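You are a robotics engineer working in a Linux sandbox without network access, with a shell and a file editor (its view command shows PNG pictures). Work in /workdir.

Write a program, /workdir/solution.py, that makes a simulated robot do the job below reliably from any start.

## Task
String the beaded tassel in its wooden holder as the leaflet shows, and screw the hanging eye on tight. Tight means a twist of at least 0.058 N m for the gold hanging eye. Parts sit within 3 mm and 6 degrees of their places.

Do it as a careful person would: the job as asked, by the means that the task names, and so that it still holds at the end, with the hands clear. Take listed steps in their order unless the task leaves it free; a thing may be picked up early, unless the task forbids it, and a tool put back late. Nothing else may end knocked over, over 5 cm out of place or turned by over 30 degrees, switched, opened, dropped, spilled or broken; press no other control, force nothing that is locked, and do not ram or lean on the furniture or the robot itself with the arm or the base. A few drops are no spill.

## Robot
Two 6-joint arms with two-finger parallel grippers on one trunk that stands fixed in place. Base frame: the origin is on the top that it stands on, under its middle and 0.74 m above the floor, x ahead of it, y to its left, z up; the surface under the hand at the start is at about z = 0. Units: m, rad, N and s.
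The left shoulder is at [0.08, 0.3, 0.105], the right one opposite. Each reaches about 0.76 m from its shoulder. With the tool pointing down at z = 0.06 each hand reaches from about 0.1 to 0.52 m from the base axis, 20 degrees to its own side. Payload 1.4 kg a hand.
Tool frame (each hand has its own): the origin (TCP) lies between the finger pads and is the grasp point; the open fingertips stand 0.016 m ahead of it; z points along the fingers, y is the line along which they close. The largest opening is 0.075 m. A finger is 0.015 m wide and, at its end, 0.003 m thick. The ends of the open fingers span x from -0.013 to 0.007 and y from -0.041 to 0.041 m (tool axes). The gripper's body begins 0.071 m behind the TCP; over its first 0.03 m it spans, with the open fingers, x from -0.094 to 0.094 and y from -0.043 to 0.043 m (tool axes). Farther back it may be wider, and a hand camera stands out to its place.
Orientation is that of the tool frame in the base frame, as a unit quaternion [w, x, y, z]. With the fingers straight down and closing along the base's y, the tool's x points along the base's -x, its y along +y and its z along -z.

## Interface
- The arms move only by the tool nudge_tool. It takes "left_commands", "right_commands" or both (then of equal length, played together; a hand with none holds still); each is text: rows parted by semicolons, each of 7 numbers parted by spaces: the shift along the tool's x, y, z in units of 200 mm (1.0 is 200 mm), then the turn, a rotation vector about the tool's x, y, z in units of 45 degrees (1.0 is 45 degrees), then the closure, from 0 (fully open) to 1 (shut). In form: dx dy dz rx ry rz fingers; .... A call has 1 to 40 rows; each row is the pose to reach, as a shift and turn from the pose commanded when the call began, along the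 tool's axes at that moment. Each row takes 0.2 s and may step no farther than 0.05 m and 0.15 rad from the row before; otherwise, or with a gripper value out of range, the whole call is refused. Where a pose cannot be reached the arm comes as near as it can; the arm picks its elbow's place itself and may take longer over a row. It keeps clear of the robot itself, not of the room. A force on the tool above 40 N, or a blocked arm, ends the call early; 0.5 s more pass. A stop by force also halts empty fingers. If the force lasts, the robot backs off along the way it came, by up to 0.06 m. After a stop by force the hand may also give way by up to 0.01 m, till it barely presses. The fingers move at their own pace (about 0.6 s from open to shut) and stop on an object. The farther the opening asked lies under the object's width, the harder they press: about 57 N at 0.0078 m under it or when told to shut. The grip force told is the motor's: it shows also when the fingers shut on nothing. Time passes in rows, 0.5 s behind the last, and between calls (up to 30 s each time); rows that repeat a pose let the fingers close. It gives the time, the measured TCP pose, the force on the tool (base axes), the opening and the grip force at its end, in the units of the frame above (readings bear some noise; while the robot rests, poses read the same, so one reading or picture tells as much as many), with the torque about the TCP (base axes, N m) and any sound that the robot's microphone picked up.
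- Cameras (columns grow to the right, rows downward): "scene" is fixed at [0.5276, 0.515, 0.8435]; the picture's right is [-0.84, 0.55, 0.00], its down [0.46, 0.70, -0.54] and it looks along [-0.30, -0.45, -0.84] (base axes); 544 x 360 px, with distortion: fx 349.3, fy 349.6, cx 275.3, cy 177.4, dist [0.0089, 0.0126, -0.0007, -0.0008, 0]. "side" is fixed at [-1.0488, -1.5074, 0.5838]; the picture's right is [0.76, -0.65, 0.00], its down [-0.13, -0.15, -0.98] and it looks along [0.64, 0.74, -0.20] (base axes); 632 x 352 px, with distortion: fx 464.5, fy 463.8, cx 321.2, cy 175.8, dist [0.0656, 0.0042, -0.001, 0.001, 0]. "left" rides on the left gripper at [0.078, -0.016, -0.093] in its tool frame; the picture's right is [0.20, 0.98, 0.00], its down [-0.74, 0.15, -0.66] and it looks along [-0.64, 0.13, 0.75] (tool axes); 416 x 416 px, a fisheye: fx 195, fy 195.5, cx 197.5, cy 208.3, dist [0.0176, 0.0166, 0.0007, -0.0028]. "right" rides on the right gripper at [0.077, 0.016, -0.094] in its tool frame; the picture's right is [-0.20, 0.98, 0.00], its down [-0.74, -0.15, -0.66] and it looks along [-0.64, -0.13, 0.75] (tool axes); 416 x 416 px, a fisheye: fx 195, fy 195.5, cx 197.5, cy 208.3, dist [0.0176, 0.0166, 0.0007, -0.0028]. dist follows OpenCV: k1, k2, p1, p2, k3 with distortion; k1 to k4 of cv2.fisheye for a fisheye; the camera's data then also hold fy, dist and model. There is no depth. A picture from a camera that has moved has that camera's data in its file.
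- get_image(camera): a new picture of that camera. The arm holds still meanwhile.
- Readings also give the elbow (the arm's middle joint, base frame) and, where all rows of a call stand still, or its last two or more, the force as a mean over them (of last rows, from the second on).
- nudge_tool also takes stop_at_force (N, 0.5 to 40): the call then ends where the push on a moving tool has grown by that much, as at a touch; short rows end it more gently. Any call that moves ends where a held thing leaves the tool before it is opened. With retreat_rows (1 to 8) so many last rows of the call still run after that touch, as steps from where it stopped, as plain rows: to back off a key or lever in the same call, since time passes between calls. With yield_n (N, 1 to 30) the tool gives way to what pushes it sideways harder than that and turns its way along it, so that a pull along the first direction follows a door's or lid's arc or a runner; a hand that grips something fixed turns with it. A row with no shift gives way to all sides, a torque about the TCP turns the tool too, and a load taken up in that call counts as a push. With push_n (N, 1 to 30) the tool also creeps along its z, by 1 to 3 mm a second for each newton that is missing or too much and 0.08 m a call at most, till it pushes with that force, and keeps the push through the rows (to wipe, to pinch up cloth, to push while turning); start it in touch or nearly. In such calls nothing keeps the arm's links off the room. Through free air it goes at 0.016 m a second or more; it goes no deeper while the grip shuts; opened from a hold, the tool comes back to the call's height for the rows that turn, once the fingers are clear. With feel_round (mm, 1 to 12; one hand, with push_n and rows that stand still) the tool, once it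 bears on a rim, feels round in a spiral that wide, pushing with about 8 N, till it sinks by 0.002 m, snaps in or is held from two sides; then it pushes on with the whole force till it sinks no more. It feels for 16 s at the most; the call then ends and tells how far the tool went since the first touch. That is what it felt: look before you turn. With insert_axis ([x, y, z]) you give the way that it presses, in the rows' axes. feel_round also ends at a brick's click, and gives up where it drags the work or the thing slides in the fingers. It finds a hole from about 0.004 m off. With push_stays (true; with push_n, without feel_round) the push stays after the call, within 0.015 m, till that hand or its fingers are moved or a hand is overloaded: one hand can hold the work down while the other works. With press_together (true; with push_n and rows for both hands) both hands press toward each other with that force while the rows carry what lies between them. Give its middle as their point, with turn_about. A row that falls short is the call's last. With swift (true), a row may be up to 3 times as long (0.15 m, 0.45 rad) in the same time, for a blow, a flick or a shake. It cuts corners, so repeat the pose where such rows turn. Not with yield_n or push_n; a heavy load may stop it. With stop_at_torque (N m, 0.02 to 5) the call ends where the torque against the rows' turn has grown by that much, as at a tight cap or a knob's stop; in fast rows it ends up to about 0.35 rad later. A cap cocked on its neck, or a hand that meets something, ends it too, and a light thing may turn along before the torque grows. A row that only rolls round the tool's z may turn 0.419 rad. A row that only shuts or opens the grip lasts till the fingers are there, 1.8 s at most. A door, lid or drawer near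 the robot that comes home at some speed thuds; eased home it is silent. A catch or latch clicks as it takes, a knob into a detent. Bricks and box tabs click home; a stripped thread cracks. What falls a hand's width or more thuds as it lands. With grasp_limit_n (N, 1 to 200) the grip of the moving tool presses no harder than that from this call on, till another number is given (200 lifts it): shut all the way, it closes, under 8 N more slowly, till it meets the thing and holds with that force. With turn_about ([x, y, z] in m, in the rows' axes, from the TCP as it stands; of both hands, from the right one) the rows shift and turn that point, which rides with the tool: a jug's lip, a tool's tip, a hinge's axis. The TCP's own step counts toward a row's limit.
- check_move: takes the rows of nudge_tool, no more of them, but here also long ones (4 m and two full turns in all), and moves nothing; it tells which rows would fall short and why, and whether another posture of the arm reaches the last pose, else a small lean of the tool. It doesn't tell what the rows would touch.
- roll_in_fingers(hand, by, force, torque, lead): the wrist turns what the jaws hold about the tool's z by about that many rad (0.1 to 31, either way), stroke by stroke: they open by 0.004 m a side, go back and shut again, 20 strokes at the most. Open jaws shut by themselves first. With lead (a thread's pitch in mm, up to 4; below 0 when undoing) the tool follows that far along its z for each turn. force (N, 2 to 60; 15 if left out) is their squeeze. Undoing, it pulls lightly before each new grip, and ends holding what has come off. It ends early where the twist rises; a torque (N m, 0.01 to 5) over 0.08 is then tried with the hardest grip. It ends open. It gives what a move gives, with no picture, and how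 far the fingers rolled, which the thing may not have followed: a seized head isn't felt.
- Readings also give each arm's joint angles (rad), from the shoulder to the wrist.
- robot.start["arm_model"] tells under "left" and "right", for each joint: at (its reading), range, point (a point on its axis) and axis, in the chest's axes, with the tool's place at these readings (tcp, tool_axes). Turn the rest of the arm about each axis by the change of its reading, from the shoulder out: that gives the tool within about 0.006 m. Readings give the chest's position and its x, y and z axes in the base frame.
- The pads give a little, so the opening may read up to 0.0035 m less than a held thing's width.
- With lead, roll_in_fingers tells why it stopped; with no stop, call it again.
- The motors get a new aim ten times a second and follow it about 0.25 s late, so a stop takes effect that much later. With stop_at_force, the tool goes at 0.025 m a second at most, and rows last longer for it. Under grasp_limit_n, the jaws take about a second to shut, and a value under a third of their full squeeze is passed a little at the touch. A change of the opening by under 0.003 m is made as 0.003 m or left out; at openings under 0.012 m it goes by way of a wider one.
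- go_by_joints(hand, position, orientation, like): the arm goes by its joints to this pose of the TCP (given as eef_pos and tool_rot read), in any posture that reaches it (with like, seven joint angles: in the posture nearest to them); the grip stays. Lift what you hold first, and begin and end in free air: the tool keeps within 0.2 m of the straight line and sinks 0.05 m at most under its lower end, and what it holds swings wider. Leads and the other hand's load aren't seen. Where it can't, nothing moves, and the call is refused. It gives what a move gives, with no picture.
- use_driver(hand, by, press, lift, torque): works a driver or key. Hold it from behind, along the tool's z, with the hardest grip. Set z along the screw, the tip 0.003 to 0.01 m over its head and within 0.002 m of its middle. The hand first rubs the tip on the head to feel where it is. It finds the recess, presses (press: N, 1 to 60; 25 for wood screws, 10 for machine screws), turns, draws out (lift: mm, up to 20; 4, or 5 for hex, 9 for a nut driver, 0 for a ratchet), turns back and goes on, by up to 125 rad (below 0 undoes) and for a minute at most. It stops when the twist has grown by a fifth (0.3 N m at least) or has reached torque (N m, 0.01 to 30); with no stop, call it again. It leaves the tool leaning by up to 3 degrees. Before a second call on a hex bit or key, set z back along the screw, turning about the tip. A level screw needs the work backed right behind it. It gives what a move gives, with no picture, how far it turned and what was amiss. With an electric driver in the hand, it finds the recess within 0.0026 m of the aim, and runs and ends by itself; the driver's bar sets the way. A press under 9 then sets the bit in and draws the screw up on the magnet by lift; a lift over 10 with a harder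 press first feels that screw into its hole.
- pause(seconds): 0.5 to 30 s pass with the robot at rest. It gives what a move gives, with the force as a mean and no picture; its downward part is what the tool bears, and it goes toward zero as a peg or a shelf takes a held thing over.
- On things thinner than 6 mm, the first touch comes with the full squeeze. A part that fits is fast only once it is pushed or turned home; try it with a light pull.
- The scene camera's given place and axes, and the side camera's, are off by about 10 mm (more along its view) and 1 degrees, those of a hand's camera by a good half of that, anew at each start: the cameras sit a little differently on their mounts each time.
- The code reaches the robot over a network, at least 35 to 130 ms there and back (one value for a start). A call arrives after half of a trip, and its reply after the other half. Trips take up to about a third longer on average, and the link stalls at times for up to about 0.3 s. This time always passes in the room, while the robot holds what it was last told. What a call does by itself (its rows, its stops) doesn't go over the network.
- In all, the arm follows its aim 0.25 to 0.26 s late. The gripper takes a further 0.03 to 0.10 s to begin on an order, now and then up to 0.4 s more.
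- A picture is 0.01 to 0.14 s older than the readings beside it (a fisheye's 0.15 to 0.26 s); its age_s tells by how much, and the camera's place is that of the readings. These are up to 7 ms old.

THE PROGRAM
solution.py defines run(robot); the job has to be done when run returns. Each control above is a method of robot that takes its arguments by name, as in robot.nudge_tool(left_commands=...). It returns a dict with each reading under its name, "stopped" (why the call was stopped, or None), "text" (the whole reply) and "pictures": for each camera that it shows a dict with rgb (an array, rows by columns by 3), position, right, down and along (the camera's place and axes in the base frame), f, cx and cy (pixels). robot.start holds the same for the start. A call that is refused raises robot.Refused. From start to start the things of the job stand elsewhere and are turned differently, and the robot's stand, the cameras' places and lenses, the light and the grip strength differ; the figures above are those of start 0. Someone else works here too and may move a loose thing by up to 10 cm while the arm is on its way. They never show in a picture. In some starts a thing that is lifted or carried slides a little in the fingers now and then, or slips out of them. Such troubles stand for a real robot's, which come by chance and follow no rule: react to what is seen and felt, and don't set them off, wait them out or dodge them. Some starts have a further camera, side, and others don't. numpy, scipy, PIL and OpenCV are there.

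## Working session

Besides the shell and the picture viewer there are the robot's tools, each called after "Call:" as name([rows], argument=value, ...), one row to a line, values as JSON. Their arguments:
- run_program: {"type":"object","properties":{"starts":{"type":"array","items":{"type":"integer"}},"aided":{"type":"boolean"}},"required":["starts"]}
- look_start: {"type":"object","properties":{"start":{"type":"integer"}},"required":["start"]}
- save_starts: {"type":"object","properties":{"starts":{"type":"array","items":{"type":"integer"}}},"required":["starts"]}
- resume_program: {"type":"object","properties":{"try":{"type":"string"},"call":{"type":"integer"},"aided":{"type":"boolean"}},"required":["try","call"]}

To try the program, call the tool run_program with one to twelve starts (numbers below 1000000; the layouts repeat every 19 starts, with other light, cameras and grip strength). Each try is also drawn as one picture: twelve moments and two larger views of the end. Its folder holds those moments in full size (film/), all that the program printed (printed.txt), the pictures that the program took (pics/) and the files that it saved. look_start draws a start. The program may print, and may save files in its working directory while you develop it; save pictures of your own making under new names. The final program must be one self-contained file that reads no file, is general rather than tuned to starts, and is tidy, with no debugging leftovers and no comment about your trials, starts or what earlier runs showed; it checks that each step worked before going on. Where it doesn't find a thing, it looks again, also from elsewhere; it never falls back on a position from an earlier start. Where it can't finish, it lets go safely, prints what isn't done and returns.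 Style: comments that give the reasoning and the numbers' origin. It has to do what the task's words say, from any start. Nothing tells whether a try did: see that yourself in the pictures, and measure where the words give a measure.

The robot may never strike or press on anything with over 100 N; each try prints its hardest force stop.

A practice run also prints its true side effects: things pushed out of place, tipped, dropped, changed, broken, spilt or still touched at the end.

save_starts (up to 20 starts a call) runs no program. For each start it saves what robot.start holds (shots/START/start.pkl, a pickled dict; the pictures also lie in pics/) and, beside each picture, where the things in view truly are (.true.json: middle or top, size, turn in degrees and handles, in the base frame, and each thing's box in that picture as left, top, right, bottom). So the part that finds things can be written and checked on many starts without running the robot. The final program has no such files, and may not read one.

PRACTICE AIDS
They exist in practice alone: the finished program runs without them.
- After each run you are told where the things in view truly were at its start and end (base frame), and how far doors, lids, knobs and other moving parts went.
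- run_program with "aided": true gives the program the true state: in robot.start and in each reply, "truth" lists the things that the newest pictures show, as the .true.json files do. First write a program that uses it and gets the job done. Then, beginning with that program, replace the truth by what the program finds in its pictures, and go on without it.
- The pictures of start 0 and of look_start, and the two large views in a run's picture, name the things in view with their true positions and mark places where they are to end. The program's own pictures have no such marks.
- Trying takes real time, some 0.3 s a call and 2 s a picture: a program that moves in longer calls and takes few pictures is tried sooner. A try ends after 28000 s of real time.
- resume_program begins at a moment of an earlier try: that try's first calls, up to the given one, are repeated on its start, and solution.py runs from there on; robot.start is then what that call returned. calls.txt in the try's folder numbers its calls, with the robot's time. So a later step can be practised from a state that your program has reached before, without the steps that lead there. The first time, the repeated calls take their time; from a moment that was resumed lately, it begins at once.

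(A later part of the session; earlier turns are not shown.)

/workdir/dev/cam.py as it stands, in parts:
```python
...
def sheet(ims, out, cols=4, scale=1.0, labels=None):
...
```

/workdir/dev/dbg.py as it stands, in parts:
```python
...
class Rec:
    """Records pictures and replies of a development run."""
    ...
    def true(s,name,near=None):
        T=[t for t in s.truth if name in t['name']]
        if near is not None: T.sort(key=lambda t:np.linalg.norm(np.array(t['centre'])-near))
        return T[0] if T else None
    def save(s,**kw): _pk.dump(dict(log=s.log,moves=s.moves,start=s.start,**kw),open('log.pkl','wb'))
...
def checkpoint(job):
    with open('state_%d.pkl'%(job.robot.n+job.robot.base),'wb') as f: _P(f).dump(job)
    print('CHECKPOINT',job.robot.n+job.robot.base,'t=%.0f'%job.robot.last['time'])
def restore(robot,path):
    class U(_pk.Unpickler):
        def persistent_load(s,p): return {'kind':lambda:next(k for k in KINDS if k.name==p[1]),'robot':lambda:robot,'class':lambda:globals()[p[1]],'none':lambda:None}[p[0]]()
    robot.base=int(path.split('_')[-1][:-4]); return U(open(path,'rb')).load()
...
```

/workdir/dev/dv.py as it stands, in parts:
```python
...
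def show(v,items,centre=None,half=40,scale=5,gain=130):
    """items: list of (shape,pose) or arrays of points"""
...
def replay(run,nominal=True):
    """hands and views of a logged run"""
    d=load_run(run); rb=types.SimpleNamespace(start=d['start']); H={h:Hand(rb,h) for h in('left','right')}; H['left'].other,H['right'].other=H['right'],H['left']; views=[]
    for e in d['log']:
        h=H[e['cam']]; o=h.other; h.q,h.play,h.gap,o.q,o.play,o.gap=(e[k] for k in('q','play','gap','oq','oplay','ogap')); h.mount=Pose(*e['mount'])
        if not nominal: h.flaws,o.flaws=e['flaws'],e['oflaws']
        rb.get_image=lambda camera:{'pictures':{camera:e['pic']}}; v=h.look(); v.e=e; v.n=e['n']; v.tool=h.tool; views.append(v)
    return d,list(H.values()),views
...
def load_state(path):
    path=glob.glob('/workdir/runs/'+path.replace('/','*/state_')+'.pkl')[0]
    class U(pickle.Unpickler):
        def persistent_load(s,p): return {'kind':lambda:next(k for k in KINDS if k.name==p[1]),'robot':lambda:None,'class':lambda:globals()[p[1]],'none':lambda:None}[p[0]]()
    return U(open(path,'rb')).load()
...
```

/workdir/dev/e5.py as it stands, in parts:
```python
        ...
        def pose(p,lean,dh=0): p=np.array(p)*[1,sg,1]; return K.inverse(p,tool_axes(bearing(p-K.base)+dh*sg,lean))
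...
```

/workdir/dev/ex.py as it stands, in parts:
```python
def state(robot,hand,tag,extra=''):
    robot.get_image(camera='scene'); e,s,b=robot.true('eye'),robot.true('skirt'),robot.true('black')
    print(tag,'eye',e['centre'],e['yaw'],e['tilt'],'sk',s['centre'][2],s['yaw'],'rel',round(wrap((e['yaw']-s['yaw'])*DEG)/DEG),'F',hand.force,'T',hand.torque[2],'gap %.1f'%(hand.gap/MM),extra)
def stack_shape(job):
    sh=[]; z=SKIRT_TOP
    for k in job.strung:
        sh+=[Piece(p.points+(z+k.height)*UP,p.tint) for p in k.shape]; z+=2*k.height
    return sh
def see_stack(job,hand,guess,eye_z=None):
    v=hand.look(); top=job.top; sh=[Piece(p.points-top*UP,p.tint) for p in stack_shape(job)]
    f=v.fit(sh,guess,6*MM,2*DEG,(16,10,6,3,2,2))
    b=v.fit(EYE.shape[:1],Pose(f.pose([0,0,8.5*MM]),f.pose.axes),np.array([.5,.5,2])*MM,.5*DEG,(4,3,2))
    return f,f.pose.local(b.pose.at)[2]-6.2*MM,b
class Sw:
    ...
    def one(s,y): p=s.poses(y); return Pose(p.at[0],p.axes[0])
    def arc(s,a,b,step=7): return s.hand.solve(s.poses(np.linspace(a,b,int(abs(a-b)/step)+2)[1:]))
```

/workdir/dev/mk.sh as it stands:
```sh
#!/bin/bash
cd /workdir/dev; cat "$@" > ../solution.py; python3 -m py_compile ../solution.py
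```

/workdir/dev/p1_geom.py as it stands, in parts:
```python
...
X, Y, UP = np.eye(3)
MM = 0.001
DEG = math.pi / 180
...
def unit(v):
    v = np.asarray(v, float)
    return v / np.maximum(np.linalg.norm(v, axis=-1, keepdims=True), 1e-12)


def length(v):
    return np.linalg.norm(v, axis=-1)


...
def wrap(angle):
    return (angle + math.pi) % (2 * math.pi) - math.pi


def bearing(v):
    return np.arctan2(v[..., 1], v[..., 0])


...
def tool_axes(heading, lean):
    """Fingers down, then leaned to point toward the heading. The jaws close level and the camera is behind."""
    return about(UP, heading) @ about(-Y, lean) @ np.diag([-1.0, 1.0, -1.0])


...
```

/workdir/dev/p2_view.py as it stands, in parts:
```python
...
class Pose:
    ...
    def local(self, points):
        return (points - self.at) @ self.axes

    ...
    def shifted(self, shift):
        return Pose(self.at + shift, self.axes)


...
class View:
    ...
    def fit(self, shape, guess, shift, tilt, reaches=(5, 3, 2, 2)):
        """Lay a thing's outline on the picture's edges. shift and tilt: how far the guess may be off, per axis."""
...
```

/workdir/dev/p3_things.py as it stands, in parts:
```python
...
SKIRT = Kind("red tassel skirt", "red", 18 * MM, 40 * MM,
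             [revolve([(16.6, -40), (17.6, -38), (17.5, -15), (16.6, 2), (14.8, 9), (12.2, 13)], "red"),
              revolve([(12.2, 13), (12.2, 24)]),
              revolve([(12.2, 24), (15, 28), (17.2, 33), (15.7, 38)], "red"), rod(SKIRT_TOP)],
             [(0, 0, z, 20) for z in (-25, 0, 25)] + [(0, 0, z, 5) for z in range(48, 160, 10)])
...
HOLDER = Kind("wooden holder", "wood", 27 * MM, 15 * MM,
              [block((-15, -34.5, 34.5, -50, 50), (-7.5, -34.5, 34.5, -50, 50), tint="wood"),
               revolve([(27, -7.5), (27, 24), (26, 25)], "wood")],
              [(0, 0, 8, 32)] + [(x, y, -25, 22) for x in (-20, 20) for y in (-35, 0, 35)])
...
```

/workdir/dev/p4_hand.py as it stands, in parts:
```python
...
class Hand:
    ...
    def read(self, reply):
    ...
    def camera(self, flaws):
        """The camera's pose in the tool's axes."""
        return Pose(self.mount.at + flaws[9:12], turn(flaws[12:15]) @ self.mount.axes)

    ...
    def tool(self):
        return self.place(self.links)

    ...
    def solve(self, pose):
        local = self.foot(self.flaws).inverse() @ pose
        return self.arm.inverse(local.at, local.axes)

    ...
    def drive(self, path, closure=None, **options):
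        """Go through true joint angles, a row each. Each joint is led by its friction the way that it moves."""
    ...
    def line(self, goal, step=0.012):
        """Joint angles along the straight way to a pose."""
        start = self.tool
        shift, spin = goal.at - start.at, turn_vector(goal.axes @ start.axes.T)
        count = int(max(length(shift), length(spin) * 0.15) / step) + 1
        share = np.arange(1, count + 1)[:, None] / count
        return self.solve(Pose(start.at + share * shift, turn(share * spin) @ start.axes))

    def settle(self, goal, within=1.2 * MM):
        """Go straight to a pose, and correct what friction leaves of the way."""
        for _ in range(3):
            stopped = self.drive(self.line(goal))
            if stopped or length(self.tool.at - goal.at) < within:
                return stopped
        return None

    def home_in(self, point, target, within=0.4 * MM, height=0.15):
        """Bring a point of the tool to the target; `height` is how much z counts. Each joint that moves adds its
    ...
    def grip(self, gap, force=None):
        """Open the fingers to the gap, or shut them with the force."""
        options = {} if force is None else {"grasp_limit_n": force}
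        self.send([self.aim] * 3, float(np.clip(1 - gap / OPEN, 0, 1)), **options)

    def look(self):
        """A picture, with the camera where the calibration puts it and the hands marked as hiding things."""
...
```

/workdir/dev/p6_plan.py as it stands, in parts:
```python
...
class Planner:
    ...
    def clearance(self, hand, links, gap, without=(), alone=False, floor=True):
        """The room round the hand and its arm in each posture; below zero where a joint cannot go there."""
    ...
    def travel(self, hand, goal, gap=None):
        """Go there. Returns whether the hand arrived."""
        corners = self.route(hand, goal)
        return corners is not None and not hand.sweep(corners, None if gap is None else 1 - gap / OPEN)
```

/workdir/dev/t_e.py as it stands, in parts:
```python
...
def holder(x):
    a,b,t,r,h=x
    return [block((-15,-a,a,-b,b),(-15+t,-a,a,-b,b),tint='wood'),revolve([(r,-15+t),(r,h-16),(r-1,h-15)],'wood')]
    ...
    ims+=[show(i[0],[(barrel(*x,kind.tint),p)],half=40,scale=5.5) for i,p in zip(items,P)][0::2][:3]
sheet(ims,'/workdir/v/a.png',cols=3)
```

```bash
cd /workdir/dev; cat > e9.py <<'EOF'
def run(robot):
    robot=Rec(robot); job=restore(robot,'/workdir/runs/021_start0/state_741.pkl')
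    try:
        L,hand=job.hands; S=Sw(job,hand,lean=65*DEG)
        c=np.array([*job.skirt.at[:2],0.060]); b=bearing(c-L.arm.base)
        ax=tool_axes(b-50*DEG,66*DEG); goal=Pose(c-ax@np.array([-1,0,10])*MM,ax)
        pre=goal.shifted(-0.045*unit(ax[:,2]*(1,1,0))+0.015*UP)
        print('clear',job.planner.clearance(L,np.array([L.solve(pre),L.solve(goal)]),60*MM,(job.planner,job.holder)),job.planner.clearance(L,np.array([L.solve(pre)]),60*MM))
        L.grip(60*MM)
        print(job.planner.travel(L,L.solve(pre)))
        v=L.look(); f=v.fit(HOLDER.shape,job.holder.pose,5*MM,1.5*DEG,(12,8,5,3,2)); print('holder',f.support,f.seen,(f.pose.at-job.holder.pose.at)/MM)
        g=v.fit(SKIRT.shape[:3],job.skirt,5*MM,1.5*DEG,(12,8,5,3,2)); print('skirt',g.support,g.seen,(g.pose.at-job.skirt.at)/MM)
        goal=goal.shifted(f.pose([0,0,0.045])-job.holder.pose([0,0,0.045]))
        L.settle(goal); print((L.tool.at-goal.at)/MM,L.force); L.look()
        L.grip(0,30); print('gap',L.gap,L.force,L.torque); L.look()
        state(robot,hand,'held')
        checkpoint(job)
        def rd(tag):
            r=robot.pause(seconds=1.0); hand.read(r); L.read(r)
            h=(bearing(hand.tool.axes[:,2])-S.b)/DEG
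            robot.get_image(camera='scene'); e,s=robot.true('eye'),robot.true('skirt')
            print(tag,'h %.1f'%h,'eye',e['yaw'],e['tilt'],e['centre'][2],'sk',s['yaw'],'rel',round(wrap((e['yaw']-s['yaw'])*DEG)/DEG),'R',hand.force,'%.3f'%hand.torque[2],'L',L.force,'%.3f'%L.torque[2],'gap %.1f %.1f'%(hand.gap/MM,L.gap/MM))
        for k in range(4):
            hand.home_in(0*UP,S.one(55).at,0.7*MM,1); hand.grip(0,40); rd('grip')
            for a in range(55,-55,-18):
                hand.drive(S.arc(a,a-18,5)); rd('turn')
            hand.grip(36*MM); rd('open'); hand.drive(S.arc(-53,55))
    finally: robot.save()
EOF
./mk.sh p[1-7]_*.py dbg.py ex.py e9.py
```

```text
(no output)
```

Call:
resume_program(try="021_start0", call=741, aided=true)

```text
start 0: the program ran to its end; ended at 1156 s after 135 calls; force stops 0; side effects: tassel skirt is still touched; tassel cap is still touched; picture: runs/023_start0/film.png
truly, at the start (base frame, m): red tassel skirt middle [0.459, 0.392, 0.099], turned 91.0 degrees; gold bell cap middle [0.211, -0.203, 0.008], turned -31.0 degrees; red cord mould middle [0.362, -0.237, 0.012], turned 18.0 degrees; gold spacer ring middle [0.289, -0.17, 0.005], turned 154.0 degrees; green bead middle [0.315, -0.117, 0.011], turned 65.0 degrees; gold spacer ring middle [0.381, 0.145, 0.005], turned -40.0 degrees; white bead middle [0.269, 0.218, 0.009], turned -179.0 degrees; black bead middle [0.388, 0.2, 0.008], turned 169.0 degrees; gold hanging eye middle [0.21, 0.034, 0.009], turned 117.0 degrees; beaded tassel leaflet middle [0.624, 0.159, 0.133], turned -92.0 degrees
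truly, at the end (base frame, m): red tassel skirt middle [0.315, 0.044, 0.108], turned -153.0 degrees; gold bell cap middle [0.316, 0.045, 0.095], turned 169.0 degrees; red cord mould middle [0.315, 0.043, 0.115], turned -127.0 degrees; gold spacer ring middle [0.315, 0.041, 0.131], turned 5.0 degrees; green bead middle [0.315, 0.041, 0.146], turned -106.0 degrees; gold spacer ring middle [0.314, 0.04, 0.161], turned 110.0 degrees; white bead middle [0.314, 0.039, 0.174], turned -20.0 degrees; black bead middle [0.314, 0.037, 0.191], turned 8.0 degrees; gold hanging eye middle [0.314, 0.036, 0.214], turned 170.0 degrees; beaded tassel leaflet middle [0.624, 0.159, 0.133], turned -92.0 degrees
50 gap 16.6 30.4
turn h -37.4 eye -122.0 6 0.214 sk -152.0 rel 30 R [ 4.6 -2.5 -2.8] 0.130 L [-3.6  2.5  1.7] -0.140 gap 16.7 30.4
turn h -55.8 eye -125.0 6 0.214 sk -152.0 rel 27 R [ 6.7 -3.6 -1.9] 0.090 L [-4.   3.9 -0.1] -0.100 gap 16.2 30.4
turn h -72.1 eye -137.0 5 0.215 sk -152.0 rel 15 R [ 5.9 -6.  -3.1] 0.120 L [-4.   3.5  0.6] -0.170 gap 16.2 30.5
open h -70.0 eye -136.0 4 0.215 sk -151.0 rel 15 R [ 0.1 -3.5 -1.6] -0.020 L [-1.3 -1.4 -0.1] -0.030 gap 36.2 30.4
grip h 55.7 eye -135.0 4 0.215 sk -151.0 rel 16 R [-3.7 -0.6 -0.1] -0.090 L [-0.7  0.4 -0.1] 0.030 gap 17.3 30.4
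turn h 37.5 eye -146.0 4 0.214 sk -151.0 rel 5 R [1.4 0.4 0.9] 0.170 L [0.3 1.3 0.1] -0.180 gap 17.2 30.2
turn h 18.5 eye -146.0 4 0.214 sk -151.0 rel 5 R [2.1 0.6 0.1] 0.100 L [-0.8  0.2  0.2] -0.130 gap 17.0 30.2
turn h 0.5 eye -148.0 4 0.214 sk -152.0 rel 4 R [2.1 2.5 0.9] 0.210 L [-1.1 -0.1 -0.5] -0.160 gap 16.6 30.2
turn h -18.7 eye -150.0 5 0.214 sk -153.0 rel 3 R [ 3.5 -1.4 -0.8] 0.190 L [-2.4  2.1  1.2] -0.190 gap 16.4 30.4
turn h -37.3 eye -152.0 6 0.214 sk -154.0 rel 2 R [ 6.2 -3.3 -1.5] 0.160 L [-3.8  3.   0.9] -0.150 gap 16.1 30.4
turn h -55.4 eye -164.0 6 0.214 sk -154.0 rel -10 R [ 6.  -3.3 -1.6] 0.200 L [-3.7  4.6  1. ] -0.190 gap 16.3 30.4
turn h -72.4 eye -168.0 5 0.215 sk -154.0 rel -14 R [ 1.7 -0.6  0.1] 0.110 L [-1.4  1.5  0.3] -0.200 gap 15.8 30.5
open h -72.4 eye -167.0 4 0.215 sk -152.0 rel -15 R [-1.2  0.6  0.1] 0.000 L [-0.4 -1.  -0.1] -0.030 gap 35.8 30.2
grip h 56.3 eye -166.0 4 0.214 sk -151.0 rel -15 R [-0.9  0.4  0.6] 0.020 L [-0.7 -0.7 -0.4] 0.000 gap 17.4 30.2
turn h 37.5 eye 175.0 3 0.215 sk -152.0 rel -33 R [ 2.4 -0.7 -0.8] 0.170 L [ 1.3  1.2 -1.2] -0.150 gap 17.4 30.2
turn h 19.0 eye 173.0 4 0.214 sk -153.0 rel -34 R [ 2.1  1.3 -0.3] 0.160 L [-0.1  0.6  0.2] -0.120 gap 16.9 30.2
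turn h 0.0 eye 171.0 5 0.214 sk -154.0 rel -35 R [2.  1.1 0.2] 0.150 L [-1.7  1.3  2. ] -0.140 gap 16.6 30.2
turn h -18.9 eye 169.0 5 0.214 sk -155.0 rel -36 R [ 3.1 -1.2 -2.4] 0.170 L [-2.2  2.6  1.6] -0.140 gap 16.6 30.2
turn h -37.6 eye 168.0 6 0.214 sk -155.0 rel -37 R [ 6.2 -2.3 -3.2] 0.110 L [-3.3  4.6  2. ] -0.150 gap 16.2 30.2
turn h -55.9 eye 168.0 6 0.214 sk -155.0 rel -37 R [ 6.7 -5.  -3.3] 0.090 L [-4.6  5.5  3. ] -0.190 gap 16.1 30.4
turn h -72.4 eye 168.0 5 0.215 sk -155.0 rel -37 R [ 7.3 -5.8 -5.5] 0.080 L [-3.6  5.7  1.1] -0.160 gap 15.5 30.4
open h -69.8 eye 169.0 4 0.214 sk -153.0 rel -38 R [ 0.4 -2.4 -1.6] -0.020 L [ 0.2 -1.   1.2] -0.030 gap 35.5 30.2
```

```bash
cd /workdir; head -28 runs/023_start0/printed.txt; ls runs/023_start0/pics | head -20
```

```text
clear [0.02 0.  ] [0.02]
True
holder 0.9591836734693877 1.0 [-0.8  -3.63  0.32]
skirt 0.312 1.0 [-1.04  9.46 -6.86]
[-0.47 -0.13 -0.01] [-3.2 -1.3  0.3]
gap 0.0307 [-0.8 -0.5 -0.2] [-0.03  0.02 -0.01]
held eye [0.315, 0.04, 0.214] 44.0 3 sk 0.108 -147.0 rel -169 F [-3.1 -1.6 -1.2] T -0.05 gap 36.4 
CHECKPOINT 751 t=1005
grip h 54.9 eye 44.0 3 0.215 sk -147.0 rel -169 R [-3.1 -0.9 -0.2] 0.010 L [-2.2 -0.8 -0.4] -0.010 gap 17.5 30.7
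turn h 37.6 eye 27.0 3 0.214 sk -147.0 rel 174 R [1.1 0.  1.3] 0.070 L [ 0.2 -1.8  0. ] 0.000 gap 17.5 30.5
turn h 18.9 eye 8.0 3 0.214 sk -147.0 rel 155 R [ 1.1 -0.3  2. ] 0.070 L [-0.8 -0.9 -0.3] -0.010 gap 17.5 30.5
turn h 0.5 eye -10.0 3 0.214 sk -147.0 rel 137 R [ 1.3 -0.7  3. ] 0.040 L [-1.1 -0.9 -0.1] -0.040 gap 17.4 30.5
turn h -18.3 eye -28.0 3 0.214 sk -148.0 rel 120 R [ 0.1 -3.3  0.3] 0.120 L [-1.5  1.1  0.6] -0.030 gap 17.5 30.6
turn h -36.1 eye -45.0 2 0.214 sk -148.0 rel 103 R [ 0.7 -2.9 -0.1] 0.080 L [-2.6  0.9  0.5] -0.100 gap 17.6 30.6
turn h -53.7 eye -63.0 2 0.214 sk -148.0 rel 85 R [ 1.7 -4.5  0.1] 0.110 L [-2.4  2.1  0.1] -0.120 gap 17.6 30.7
turn h -70.5 eye -80.0 2 0.215 sk -150.0 rel 70 R [ 3.4 -4.4  0.2] 0.070 L [-2.5  0.7  0. ] -0.120 gap 17.6 30.6
open h -69.8 eye -79.0 2 0.214 sk -149.0 rel 70 R [ 0.6 -3.6 -1.3] -0.020 L [-0.7  0.2  0.8] -0.060 gap 35.6 30.5
grip h 56.3 eye -79.0 3 0.214 sk -149.0 rel 70 R [-0.7 -0.5  0.5] 0.070 L [-2.2 -0.4  0.9] -0.040 gap 17.3 30.4
turn h 38.5 eye -94.0 4 0.214 sk -150.0 rel 56 R [ 2.1 -0.3  2. ] 0.160 L [ 0.5 -0.2 -0.6] -0.170 gap 17.3 30.4
turn h 19.6 eye -107.0 4 0.214 sk -150.0 rel 43 R [0.9 1.  1.4] 0.150 L [ 0.  -0.4 -0.3] -0.100 gap 17.3 30.4
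turn h 0.3 eye -108.0 4 0.214 sk -150.0 rel 42 R [2.4 1.4 0.3] 0.120 L [-1.8 -0.6  0. ] -0.090 gap 16.6 30.4
turn h -18.3 eye -114.0 5 0.214 sk -151.0 rel 37 R [ 2.4 -2.2 -1.5] 0.110 L [-2.   1.5 -0.4] -0.150 gap 16.6 30.4
turn h -37.4 eye -122.0 6 0.214 sk -152.0 rel 30 R [ 4.6 -2.5 -2.8] 0.130 L [-3.6  2.5  1.7] -0.140 gap 16.7 30.4
turn h -55.8 eye -125.0 6 0.214 sk -152.0 rel 27 R [ 6.7 -3.6 -1.9] 0.090 L [-4.   3.9 -0.1] -0.100 gap 16.2 30.4
turn h -72.1 eye -137.0 5 0.215 sk -152.0 rel 15 R [ 5.9 -6.  -3.1] 0.120 L [-4.   3.5  0.6] -0.170 gap 16.2 30.5
open h -70.0 eye -136.0 4 0.215 sk -151.0 rel 15 R [ 0.1 -3.5 -1.6] -0.020 L [-1.3 -1.4 -0.1] -0.030 gap 36.2 30.4
grip h 55.7 eye -135.0 4 0.215 sk -151.0 rel 16 R [-3.7 -0.6 -0.1] -0.090 L [-0.7  0.4 -0.1] 0.030 gap 17.3 30.4
turn h 37.5 eye -146.0 4 0.214 sk -151.0 rel 5 R [1.4 0.4 0.9] 0.170 L [0.3 1.3 0.1] -0.180 gap 17.2 30.2
808_right.json
808_right.png
812_left.json
812_left.png
815_left.json
815_left.png
817_left.json
817_left.png
818_scene.json
818_scene.png
825_scene.json
825_scene.png
828_scene.json
828_scene.png
831_scene.json
831_scene.png
834_scene.json
834_scene.png
837_scene.json
837_scene.png
```

View /workdir/runs/023_start0/film.png

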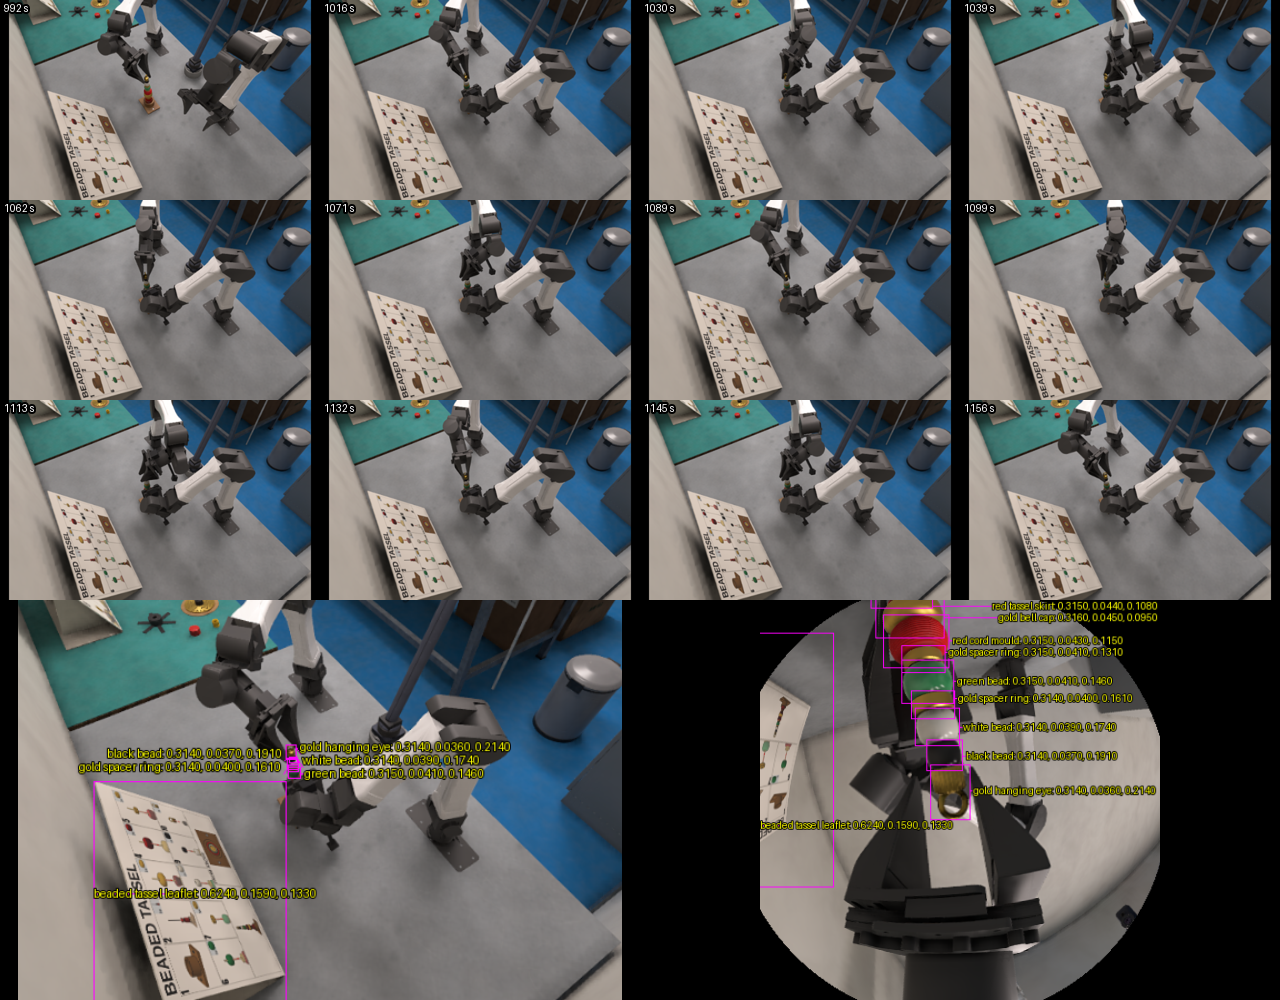

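```bash
cd /workdir/dev; cat > e9.py <<'EOF'
def run(robot):
    robot=Rec(robot); job=restore(robot,'/workdir/runs/021_start0/state_741.pkl')
    try:
        L,hand=job.hands; S=Sw(job,hand,lean=65*DEG)
        c=np.array([*job.skirt.at[:2],0.055]); b=bearing(c-L.arm.base)
        ax=tool_axes(b-50*DEG,66*DEG); goal=Pose(c-ax@np.array([0,0,13])*MM,ax)
        pre=goal.shifted(-0.045*unit(ax[:,2]*(1,1,0))+0.02*UP)
        L.grip(60*MM)
        print(job.planner.travel(L,L.solve(pre)))
        v=L.look(); f=v.fit(HOLDER.shape,job.holder.pose,5*MM,1.5*DEG,(12,8,5,3,2)); print('holder',f.support,f.seen,(f.pose.at-job.holder.pose.at)/MM)
        goal=goal.shifted(f.pose([0,0,0.045])-job.holder.pose([0,0,0.045]))
        L.settle(goal); print((L.tool.at-goal.at)/MM,L.force)
        v=L.look(); f=v.fit(HOLDER.shape,f.pose,5*MM,1.5*DEG,(8,5,3,2)); print('holder',f.support,f.seen,(f.pose.at-job.holder.pose.at)/MM,'cam z',v.camera.at[2], L.tool.local(f.pose([0,0,.04]))/MM)
        L.grip(0,30); print('gap',L.gap,L.force,L.torque); L.look()
        state(robot,hand,'held')
        tops=[]
        for y in (55,0,-55):
            hand.drive(S.arc((bearing(hand.tool.axes[:,2])-S.b)/DEG,y)); f,g,b=see_stack(job,hand,Pose(S.one(y)(S.point)-6.2*MM*UP)); tops.append(f.pose.at); print(y,f.support,f.seen,f.pose.at/MM,g/MM)
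        print((np.array(tops[::-1])-S.tops)/MM); S.tops=np.array(tops[::-1]); hand.drive(S.arc(-55,55))
        def tq(h): return h.torque[2]+np.cross(h.tool.at-job.skirt.at,h.force)[2]
        def rd(tag):
            r=robot.pause(seconds=1.0); hand.read(r); L.read(r)
            h=(bearing(hand.tool.axes[:,2])-S.b)/DEG
            robot.get_image(camera='scene'); e,s=robot.true('eye'),robot.true('skirt')
            print(tag,'h %.0f'%h,'tilt',e['tilt'],'sk',s['yaw'],'past',round((-150-(e['yaw']-s['yaw']))%360),'F %.0f'%length(hand.force),'R %.3f %.3f'%(hand.torque[2],tq(hand)),'L %.3f %.3f'%(L.torque[2],tq(L)),'gap %.1f'%(hand.gap/MM))
        for force in (15,15,25,25,200,200,200):
            hand.home_in(0*UP,S.one(55).at,0.7*MM,1); hand.grip(0,force); rd('grip%d'%force)
            for a in (55,19,-17):
                hand.drive(S.arc(a,a-36,6)); rd('turn')
            hand.grip(36*MM); rd('open'); hand.drive(S.arc(-53,55))
        L.grip(60*MM); L.drive(L.line(pre)); state(robot,hand,'end'); print(robot.true('skirt'))
    finally: robot.save()
EOF
./mk.sh p[1-7]_*.py dbg.py ex.py e9.py
```

```text
(no output)
```

Call:
resume_program(try="021_start0", call=741, aided=true)

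```text
start 0: the program ran to its end; ended at 1201 s after 154 calls; force stops 0; side effects: none; picture: runs/024_start0/film.png
truly, at the start (base frame, m): red tassel skirt middle [0.459, 0.392, 0.099], turned 91.0 degrees; gold bell cap middle [0.211, -0.203, 0.008], turned -31.0 degrees; red cord mould middle [0.362, -0.237, 0.012], turned 18.0 degrees; gold spacer ring middle [0.289, -0.17, 0.005], turned 154.0 degrees; green bead middle [0.315, -0.117, 0.011], turned 65.0 degrees; gold spacer ring middle [0.381, 0.145, 0.005], turned -40.0 degrees; white bead middle [0.269, 0.218, 0.009], turned -179.0 degrees; black bead middle [0.388, 0.2, 0.008], turned 169.0 degrees; gold hanging eye middle [0.21, 0.034, 0.009], turned 117.0 degrees; beaded tassel leaflet middle [0.624, 0.159, 0.133], turned -92.0 degrees
truly, at the end (base frame, m): red tassel skirt middle [0.317, 0.051, 0.107], turned -166.0 degrees; gold bell cap middle [0.317, 0.051, 0.094], turned 157.0 degrees; red cord mould middle [0.317, 0.051, 0.114], turned -140.0 degrees; gold spacer ring middle [0.317, 0.051, 0.13], turned -7.0 degrees; green bead middle [0.317, 0.051, 0.145], turned -119.0 degrees; gold spacer ring middle [0.317, 0.051, 0.16], turned 96.0 degrees; white bead middle [0.317, 0.051, 0.174], turned -34.0 degrees; black bead middle [0.317, 0.051, 0.19], turned -7.0 degrees; gold hanging eye middle [0.317, 0.051, 0.214], turned 90.0 degrees; beaded tassel leaflet middle [0.624, 0.159, 0.133], turned -92.0 degrees
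 gap 18.2
turn h -17 tilt 5 sk -152.0 past 123 F 2 R 0.130 0.144 L -0.090 -0.086 gap 17.2
turn h -55 tilt 5 sk -152.0 past 126 F 6 R 0.110 0.181 L -0.130 -0.115 gap 17.0
open h -54 tilt 4 sk -151.0 past 126 F 3 R -0.020 0.012 L 0.000 -0.005 gap 36.0
grip25 h 56 tilt 4 sk -151.0 past 125 F 1 R -0.030 -0.042 L 0.060 0.049 gap 18.4
turn h 20 tilt 4 sk -151.0 past 142 F 2 R 0.130 0.132 L -0.090 -0.108 gap 17.4
turn h -17 tilt 4 sk -152.0 past 173 F 2 R 0.170 0.175 L -0.180 -0.188 gap 17.5
turn h -55 tilt 4 sk -153.0 past 178 F 4 R 0.090 0.141 L -0.120 -0.110 gap 17.0
open h -54 tilt 4 sk -152.0 past 178 F 3 R 0.020 0.043 L -0.030 -0.030 gap 36.0
grip25 h 56 tilt 4 sk -152.0 past 178 F 1 R 0.040 0.029 L 0.010 0.007 gap 18.4
turn h 19 tilt 4 sk -152.0 past 204 F 2 R 0.080 0.089 L -0.020 -0.033 gap 17.8
turn h -18 tilt 4 sk -152.0 past 233 F 3 R 0.110 0.121 L -0.090 -0.090 gap 17.4
turn h -54 tilt 4 sk -153.0 past 262 F 5 R 0.060 0.102 L -0.140 -0.126 gap 17.2
open h -53 tilt 4 sk -152.0 past 263 F 3 R -0.010 0.004 L -0.010 -0.016 gap 36.2
grip200 h 55 tilt 4 sk -152.0 past 262 F 2 R 0.050 0.045 L 0.000 -0.006 gap 17.8
turn h 20 tilt 3 sk -152.0 past 292 F 2 R 0.090 0.101 L -0.110 -0.119 gap 17.6
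turn h -17 tilt 4 sk -153.0 past 314 F 3 R 0.340 0.351 L -0.320 -0.319 gap 16.9
turn h -54 tilt 4 sk -155.0 past 315 F 6 R 0.260 0.312 L -0.270 -0.258 gap 16.6
open h -53 tilt 4 sk -154.0 past 314 F 3 R 0.050 0.078 L -0.020 -0.025 gap 35.5
grip200 h 54 tilt 3 sk -153.0 past 315 F 1 R 0.100 0.102 L -0.030 -0.044 gap 17.8
turn h 21 tilt 5 sk -156.0 past 314 F 3 R 0.370 0.389 L -0.410 -0.417 gap 16.6
turn h -17 tilt 6 sk -157.0 past 314 F 3 R 0.300 0.319 L -0.260 -0.258 gap 15.8
turn h -54 tilt 6 sk -158.0 past 315 F 8 R 0.320 0.394 L -0.330 -0.315 gap 15.6
open h -53 tilt 4 sk -157.0 past 314 F 4 R -0.010 0.035 L -0.020 -0.022 gap 35.6
grip200 h 56 tilt 4 sk -156.0 past 314 F 2 R 0.040 0.023 L -0.020 -0.029 gap 17.4
turn h 20 tilt 4 sk -164.0 past 314 F 3 R 0.320 0.330 L -0.300 -0.306 gap 16.6
turn h -17 tilt 6 sk -166.0 past 314 F 3 R 0.290 0.313 L -0.260 -0.255 gap 16.2
turn h -54 tilt 6 sk -168.0 past 314 F 8 R 0.450 0.520 L -0.440 -0.432 gap 15.7
open h -53 tilt 5 sk -166.0 past 314 F 3 R 0.030 0.061 L -0.040 -0.045 gap 35.8
end eye [0.317, 0.051, 0.214] 90.0 0 sk 0.107 -166.0 rel -104 F [-3.6 -0.8 -1.1] T -0.05 gap 35.8 
{'name': 'red tassel skirt', 'centre': [0.317, 0.051, 0.107], 'size': [0.036, 0.036, 0.198], 'yaw': -166.0, 'tilt': 0, 'foot_top_z': [0.008, 0.206]}
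```

```bash
cd /workdir; head -22 runs/024_start0/printed.txt; grep -i -c crack runs/024_start0/calls.txt; tail -3 runs/024_start0/calls.txt | cut -c1-300
```

```text
True
holder 0.9305555555555556 1.0 [-0.2  -4.24  0.27]
[-0.68  0.12 -1.62] [-0.4 -1.3 -1.9]
holder 0.917098445595855 1.0 [ 1.48 -3.01  0.36] cam z 0.02624562948043093 [-1.18  3.97 11.37]
gap 0.031 [ 0.9 -0.8 -0.3] [ 0.01 -0.08  0.02]
held eye [0.316, 0.046, 0.214] 41.0 1 sk 0.107 -149.0 rel -170 F [-1.7  0.3 -0.7] T -0.06 gap 36.4 
55 0.7660550458715596 1.0 [313.36  53.4  200.58] 2.3373867381246365
0 0.7474747474747475 0.9124423963133641 [319.22  51.28 198.68] 1.9274416422796168
-55 0.7135922330097088 0.9237668161434978 [318.67  46.03 201.79] 1.9322139100446025
[[-2.49 -2.27  1.88]
 [-1.51 -3.12  1.01]
 [-1.36 -1.01  0.91]]
grip15 h 55 tilt 1 sk -149.0 past 20 F 1 R 0.040 0.034 L 0.010 0.007 gap 18.1
turn h 19 tilt 2 sk -150.0 past 54 F 2 R 0.070 0.077 L -0.010 -0.024 gap 18.1
turn h -17 tilt 2 sk -150.0 past 88 F 3 R 0.060 0.071 L -0.030 -0.034 gap 18.1
turn h -53 tilt 2 sk -150.0 past 120 F 3 R 0.060 0.088 L -0.060 -0.058 gap 18.2
open h -53 tilt 2 sk -150.0 past 120 F 2 R 0.010 0.022 L -0.020 -0.021 gap 36.2
grip15 h 55 tilt 3 sk -150.0 past 120 F 1 R -0.010 -0.014 L -0.020 -0.021 gap 18.5
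turn h 20 tilt 3 sk -150.0 past 123 F 2 R 0.080 0.089 L -0.070 -0.075 gap 18.2
turn h -17 tilt 5 sk -152.0 past 123 F 2 R 0.130 0.144 L -0.090 -0.086 gap 17.2
turn h -55 tilt 5 sk -152.0 past 126 F 6 R 0.110 0.181 L -0.130 -0.115 gap 17.0
open h -54 tilt 4 sk -151.0 past 126 F 3 R -0.020 0.012 L 0.000 -0.005 gap 36.0
0
893 1199.2 s nudge_tool
894 1201.2 s nudge_tool
895 1201.2 s get_image
```

```bash
cd /workdir
cut -c1-200 runs/013_start0/printed.txt | head -60; echo; cut -c1-220 runs/016_start0/printed.txt | head -30; grep -n "def run" -A22 runs/017_start0/solution.py | cut -c1-260
```

```text
CHECKPOINT 30 t=75
red tassel skirt left cost 0.09 heading 10 lean 20
red tassel skirt left cost 0.12 heading 10 lean 25
red tassel skirt left cost 0.13 heading 20 lean 20
red tassel skirt left cost 0.16 heading 20 lean 25
  seen-map [-0.26 -0.87  0.  ] miss [ 0.79  0.8  -3.68] [3.5 1.3 1.9]
  seen-map [ 0.67 -0.18  0.  ] miss [-0.59 -1.04  0.26] [ 0.7 -0.4  1.4]
  gap 3.0 28.2 [ 42.87  -0.51 109.29]
  in hand 3.0 0.99/0.64 [ 42.77   0.14 110.67] [ 0.25 -0.17] TRUE [0.46, 0.391, 0.159] tilt 0 yaw 91.0
True
  watcher 60 55 0.09 across 1.00
    [51] l load 0.78/0.64 [ 42.82   0.06 110.7 ] fixed 1.00/0.83 [319.72  54.52  39.43] d [  4.83  -1.94 -11.97]
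    fingers 0.00/0.00 [0. 0. 0.]
    [52] r load 0.91/0.70 [ 40.92   2.59 109.81] fixed 0.89/1.00 [321.99  55.65  39.83] d [  4.39  -0.95 -13.15]
   way [  4.4   -1.28 -12.89] offset [ 2.06 -0.1   1.41] held [ 59.67  -0.   146.89] TRUE [0.313, 0.05, 0.151] tilt 1 yaw 31.0
   moved [ 1.39  0.04 -0.54]
    [58] l load 0.88/0.64 [ 42.95   0.06 110.49] fixed 1.00/0.85 [320.47  55.39  40.01] d [ 0.19 -0.12 -6.11]
    fingers 0.00/0.00 [0. 0. 0.]
    [59] r load 0.96/0.72 [ 40.97   1.98 109.28] fixed 0.90/1.00 [321.85  56.37  40.35] d [-0.49  1.34 -7.68]
   way [-0.42  0.83 -7.3 ] offset [ 1.28 -0.7   1.57] held [ 59.93  -0.05 146.49] TRUE [0.318, 0.049, 0.146] tilt 0 yaw 38.0
   moved [-1.76 -1.36 -1.07]
    [64] l load 0.87/0.64 [ 43.01   0.12 110.45] fixed 1.00/0.86 [320.3   54.98  39.49] d [ 2.17 -0.1  -6.26]
    fingers 0.00/0.00 [0. 0. 0.]
    [65] r load 0.98/0.72 [ 41.21   1.88 109.63] fixed 0.89/1.00 [321.92  56.18  39.89] d [ 1.53  1.72 -7.35]
   way [ 1.37  0.98 -6.99] offset [ 1.55 -0.55  1.45] held [ 59.99   0.06 146.79] TRUE [0.316, 0.048, 0.145] tilt 1 yaw 34.0
   moved [-0.17 -0.35 -0.61]
    [70] l load 0.88/0.64 [ 42.98   0.05 110.28] fixed 0.99/0.84 [320.54  55.16  39.74] d [ 1.2  -0.43 -6.59]
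    fingers 0.00/0.00 [0. 0. 0.]
    [71] r load 0.98/0.72 [ 41.48   1.85 109.54] fixed 0.90/1.00 [321.09  55.45  40.21] d [-0.19  0.02 -7.4 ]
   way [ 0.5   0.44 -7.2 ] offset [ 1.   -0.6   1.23] held [ 59.9   -0.03 146.57] TRUE [0.317, 0.049, 0.145] tilt 1 yaw 35.0
   lowered 17 [ 0.52 -0.32  0.39] [ 1.8 -1.7  1. ]
   lowered 24 [ 0.23 -0.59  2.01] [ 0.9 -1.3  1.4]
TRUE [0.318, 0.049, 0.107] tilt 0 yaw 35.0
CHECKPOINT 76 t=132
gold bell cap left cost 0.11 heading -70 lean 25
  seen-map [ 0.12  0.31 -0.  ] miss [ 0.02 -2.78  0.53] [ 0.   0.5 -1.4]
  seen-map [ 0.56 -0.01  0.  ] miss [ 0.1  -1.45  0.78] [-0.1 -5.1  1.7]
  gap 39.0 13.9 [ 0.6   0.02 11.78]
  in hand 39.0 0.70/0.83 [-1.55  0.34 15.73] [ 1.62 -2.39] TRUE [0.209, -0.202, 0.05] tilt 1 yaw -32.0
True
  watcher 60 45 0.14 across 1.00
    [97] l load 0.78/0.83 [-1.65  0.83 15.74] fixed 0.93/1.00 [319.81  54.56 204.77] d [ -0.25   2.3  -16.71]
    fingers 0.83/1.00 [ 0.71 -0.85 -1.88]
    [98] r load 0.86/0.72 [-2.2   1.07 12.71] fixed 0.99/1.00 [319.62  51.36 203.06] d [ -0.68  -0.38 -19.5 ]
   way [  1.2    1.31 -18.4 ] offset [ 0.03 -2.25 -0.31] held [ 2.74  0.69 21.37] TRUE [0.316, 0.047, 0.234] tilt 1 yaw -2.0
   moved [-0.04 -0.21 -1.85]
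    [100] l load 0.79/0.84 [-1.24  0.51 15.18] fixed 0.91/0.89 [321.7   54.04 205.95] d [ 1.28  0.52 -1.59]
    fingers 0.71/1.00 [ 0.51 -1.17 -2.97]
    [101] r load 0.92/0.66 [-1.96  1.09 11.96] fixed 0.97/1.00 [319.14  51.94 202.74] d [-1.52 -0.9  -5.01]
   way [ 0.36  1.   -4.71] offset [ 0.43 -1.84 -1.02] held [ 3.19  0.31 20.91] TRUE [0.317, 0.047, 0.219] tilt 1 yaw -2.0
   moved [ 1.02 -1.06 -1.  ]
    [106] l load 0.76/0.83 [-1.19  0.57 14.97] fixed 0.92/0.90 [321.25  54.48 205.97] d [-0.53  0.76 -2.05]
    fingers 0.86/1.00 [ 0.37 -1.24 -2.01]
    [107] r load 0.88/0.68 [-2.1   1.06 12.66] fixed 0.97/1.00 [318.9   50.89 202.19] d [-3.47 -1.65 -6.26]
   way [-1.01  0.97 -6.37] offset [ 0.28 -1.94 -0.32] held [ 2.87  0.5  21.33] TRUE [0.318, 0.047, 0.22] tilt 1 yaw -1.0
   moved [-0.02 -0.02  0.31]
    [109] l load 0.78/0.84 [-1.92  0.39 16.21] fixed 0.94/0.89 [320.79  54.58 205.97] d [-0.84  1.   -1.17]
    fingers 0.90/1.00 [-0.17 -1.35 -2.07]
    [110] r load 0.89/0.71 [-1.81  1.13 13.  ] fixed 0.96/1.00 [318.7   50.84 202.62] d [-2.05 -2.68 -5.26]
   way [ 0.47  0.11 -5.46] offset [-0.04 -1.63 -0.72] held [ 2.85  0.04 21.4 ] TRUE [0.317, 0.049, 0.219] tilt 1 yaw -1.0

gold hanging eye left cost 10.54 heading 209 lean -5
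  seen-map [-0.78 -0.13  0.  ] miss [-0.31 -0.3  -0.08] [-0.2 -0.2  0.8]
  gap 18.2 17.0 [-1.61 -0.52  8.96]
  in hand 18.2 0.84/0.67 [-1.38  0.23 10.65] [51.07 25.96] TRUE [0.21, 0.034, 0.052] tilt 90 yaw 117.0
  relay [0.2  0.02 0.01] 80.0 0.4044180622182544
gold hanging eye right cost 0.16 heading 80 lean -10
  seen-map [ 0.25 -1.11  0.  ] miss [0.98 2.11 2.65] [0.5 1.2 5. ]
  gap 18.7 14.8 [-0.17  0.74 12.26]
  in hand 18.7 1.00/0.42 [1.55 0.26 9.1 ] [11.68 56.09] TRUE [0.203, 0.024, 0.049] tilt 91 yaw 169.0
CHECKPOINT 418 t=519
[0.1  0.13 0.16 0.21  inf  inf  inf  inf  inf  inf  inf  inf  inf  inf  inf  inf  inf  inf  inf  inf  inf  inf  inf  inf  inf  inf  inf  inf  inf  inf  inf  inf  inf 0.77 0.55 0.33]
  watcher -20 45 0.09 across 0.98
    [40] r load 0.97/0.48 [2.26 0.34 7.89] fixed 0.89/1.00 [318.42  58.42 208.32] d [-0.1   9.51 -5.2 ]
    fingers 0.69/1.00 [-0.66  2.04 -1.2 ]
    [41] l load 0.73/0.51 [1.99 1.22 8.05] fixed 1.00/1.00 [316.5   53.75 204.09] d [-0.49  2.55 -8.42]
   way [-1.22  2.63 -7.73] offset [-1.9   2.36 -1.3 ] held [8.21 0.3  9.03] TRUE [0.319, 0.046, 0.229] tilt 2 yaw -179.0
   moved [0.02 0.15 7.43]
    [46] r load 0.90/0.58 [2.56 0.5  7.29] fixed 0.89/1.00 [319.25  60.57 209.86] d [ 2.08  9.55 -3.19]
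    fingers 0.73/1.00 [-1.62  1.6  -1.47]
    [47] l load 0.57/0.53 [2.24 1.32 8.72] fixed 0.95/1.00 [315.56  54.17 202.57] d [ 0.81  0.02 -9.02]
   way [ 0.31 -0.04 -7.28] offset [-4.81  2.83 -1.96] held [8.03 0.31 9.12] TRUE [0.317, 0.049, 0.228] tilt 2 yaw -179.0
[ 0.31 -0.04 -7.43]
CHECKPOINT 430 t=537
1341:def run(robot):
1342-    robot=Rec(robot); job=restore(robot,'/workdir/runs/016_start0/state_430.pkl')
1343-    try:
1344-        hand=[h for h in job.hands if h.load][0]
1345-        state(robot,hand,'start')
1346-        for k in range(4):
1347-            job.lower(hand,(7 if k==0 else 3)*MM,0.002); state(robot,hand,'low')
1348-        hand.look()
1349-        checkpoint(job)
1350-        c=hand.tool(hand.load.pose.at)
1351-        for k in range(3):
1352-            print(hand.drive(arc(hand,c,-20*DEG,drop=1*MM))); state(robot,hand,'turn')
1353-        hand.look()
1354-    finally: robot.save()
```

```bash
cd /workdir/dev; cat shapefit.py; cat > t_g.py <<'EOF'
from dv import *
exec(open('ex.py').read())
d,H,V=replay('024',nominal=False); job=load_state('021/741')
ims=[]
for v in V[:6]:
    sh=SKIRT.shape[:3]+stack_shape(job)
    f=v.fit(sh,job.skirt,6*MM,2*DEG,(16,10,6,3,2,2)); print(v.n,v.hand.name,f.support,f.seen,f.pose.at*1e3)
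    if v in (V[0],V[4]): 
        ims.append(show(v,[],centre=f.pose([0,0,0.08]),half=105,scale=3)); ims.append(show(v,[(sh,f.pose)],centre=f.pose([0,0,0.08]),half=105,scale=3))
sheet(ims,'/workdir/v/a.png',cols=2)
EOF
python3 t_g.py
```

```text
from dv import *
from scipy.spatial import cKDTree
def shapefit(make,x,items,shift=3*MM,tilt=1*DEG,prior=None,its=4,reaches=(5,3,2,2),free_tilt=True):
    """items: [view,pose]; returns params and poses"""
    x=np.array(x,float); x0=x.copy(); prior=np.ones(len(x))*3 if prior is None else np.array(prior,float); G=[p for v,p in items]; poses=[v.fit(make(x),p,shift,tilt,reaches).pose for v,p in items]
    for it in range(its):
        E=[]
        for (v,_),p in zip(items,poses):
            M,N,T=v.outline(make(x),p); ok=v.visible(p(M)); M,N,T=M[ok],N[ok],T[ok]; px=v.project(p(M)); keep=[]
            for t in set(T):
                o=T==t; off,st=v.edges(t,px[o],N[o],2.5 if it<2 else 1.5); keep.append((px[o]+N[o]*off[:,None])[st>0.3*np.percentile(st,75)])
            E.append(np.concatenate(keep))
        def one(k,sh,d):
            v=items[k][0]; p=Pose(poses[k].at+d[:3]*MM,turn(d[3:]*DEG)@poses[k].axes); M,N,T=v.outline(sh,p); px=v.project(p(M)); i=cKDTree(px).query(E[k])[1]
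            return np.r_[((E[k]-px[i])*N[i]).sum(1)/0.4,(p.at-G[k].at)/shift,turn_vector(p.axes@G[k].axes.T)/tilt]
        n=len(x); sh=make(x); r0=[one(k,sh,np.zeros(6)) for k in range(len(items))]; r=np.concatenate(r0); J=np.zeros((len(r),n+6*len(items))); 
        for j in range(n):
            h=0.02*prior[j]; s2=make(x+h*np.eye(n)[j]); J[:,j]=(np.concatenate([one(k,s2,np.zeros(6)) for k in range(len(items))])-r)/h
        a=0; isedge=[]
        for k in range(len(items)):
            for j in range(6): J[a:a+len(r0[k]),n+6*k+j]=(one(k,sh,0.05*np.eye(6)[j])-r0[k])/0.05
            a+=len(r0[k]); isedge+=[1]*(len(r0[k])-6)+[0]*6
        isedge=np.array(isedge); d=np.zeros(J.shape[1]); Pm=np.diag(np.r_[prior**-2.,np.zeros(6*len(items))])
        for _ in range(6):
            w=1/(1+isedge*(r+J@d)**2/1.5); A=J.T*w@J+Pm; d=-np.linalg.solve(A,J.T*w@r+Pm@np.r_[x-x0,np.zeros(6*len(items))])
        x+=d[:n]; poses=[Pose(p.at+d[n+6*k:][:3]*MM,turn(d[n+6*k:][3:6]*DEG)@p.axes) for k,p in enumerate(poses)]
    print('  x',x,'+-',np.sqrt(np.diag(np.linalg.inv(A)))[:n],'mad px %.2f'%(np.median(abs(r[isedge>0]))*0.4))
    return x,poses
def barrel(d,h,top,power,tint):
    s=np.sin(np.linspace(-1,1,13)*math.pi/2); return [revolve(zip(d/2*(1-(1-top)*abs(s)**power),h/2*s),tint)]
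4 left 0.3333333333333333 1.0 [317.16  67.08  41.78]
8 left 0.34328358208955223 0.881578947368421 [314.28  73.02  42.35]
10 left 0.32 0.6550218340611353 [313.95  74.97  43.13]
13 right 0.8086124401913876 0.7517985611510791 [315.36  54.27  50.59]
15 right 0.7743589743589744 0.703971119133574 [317.04  52.22  48.7 ]
17 right 0.7360406091370558 0.701067615658363 [318.69  50.44  51.77]
```

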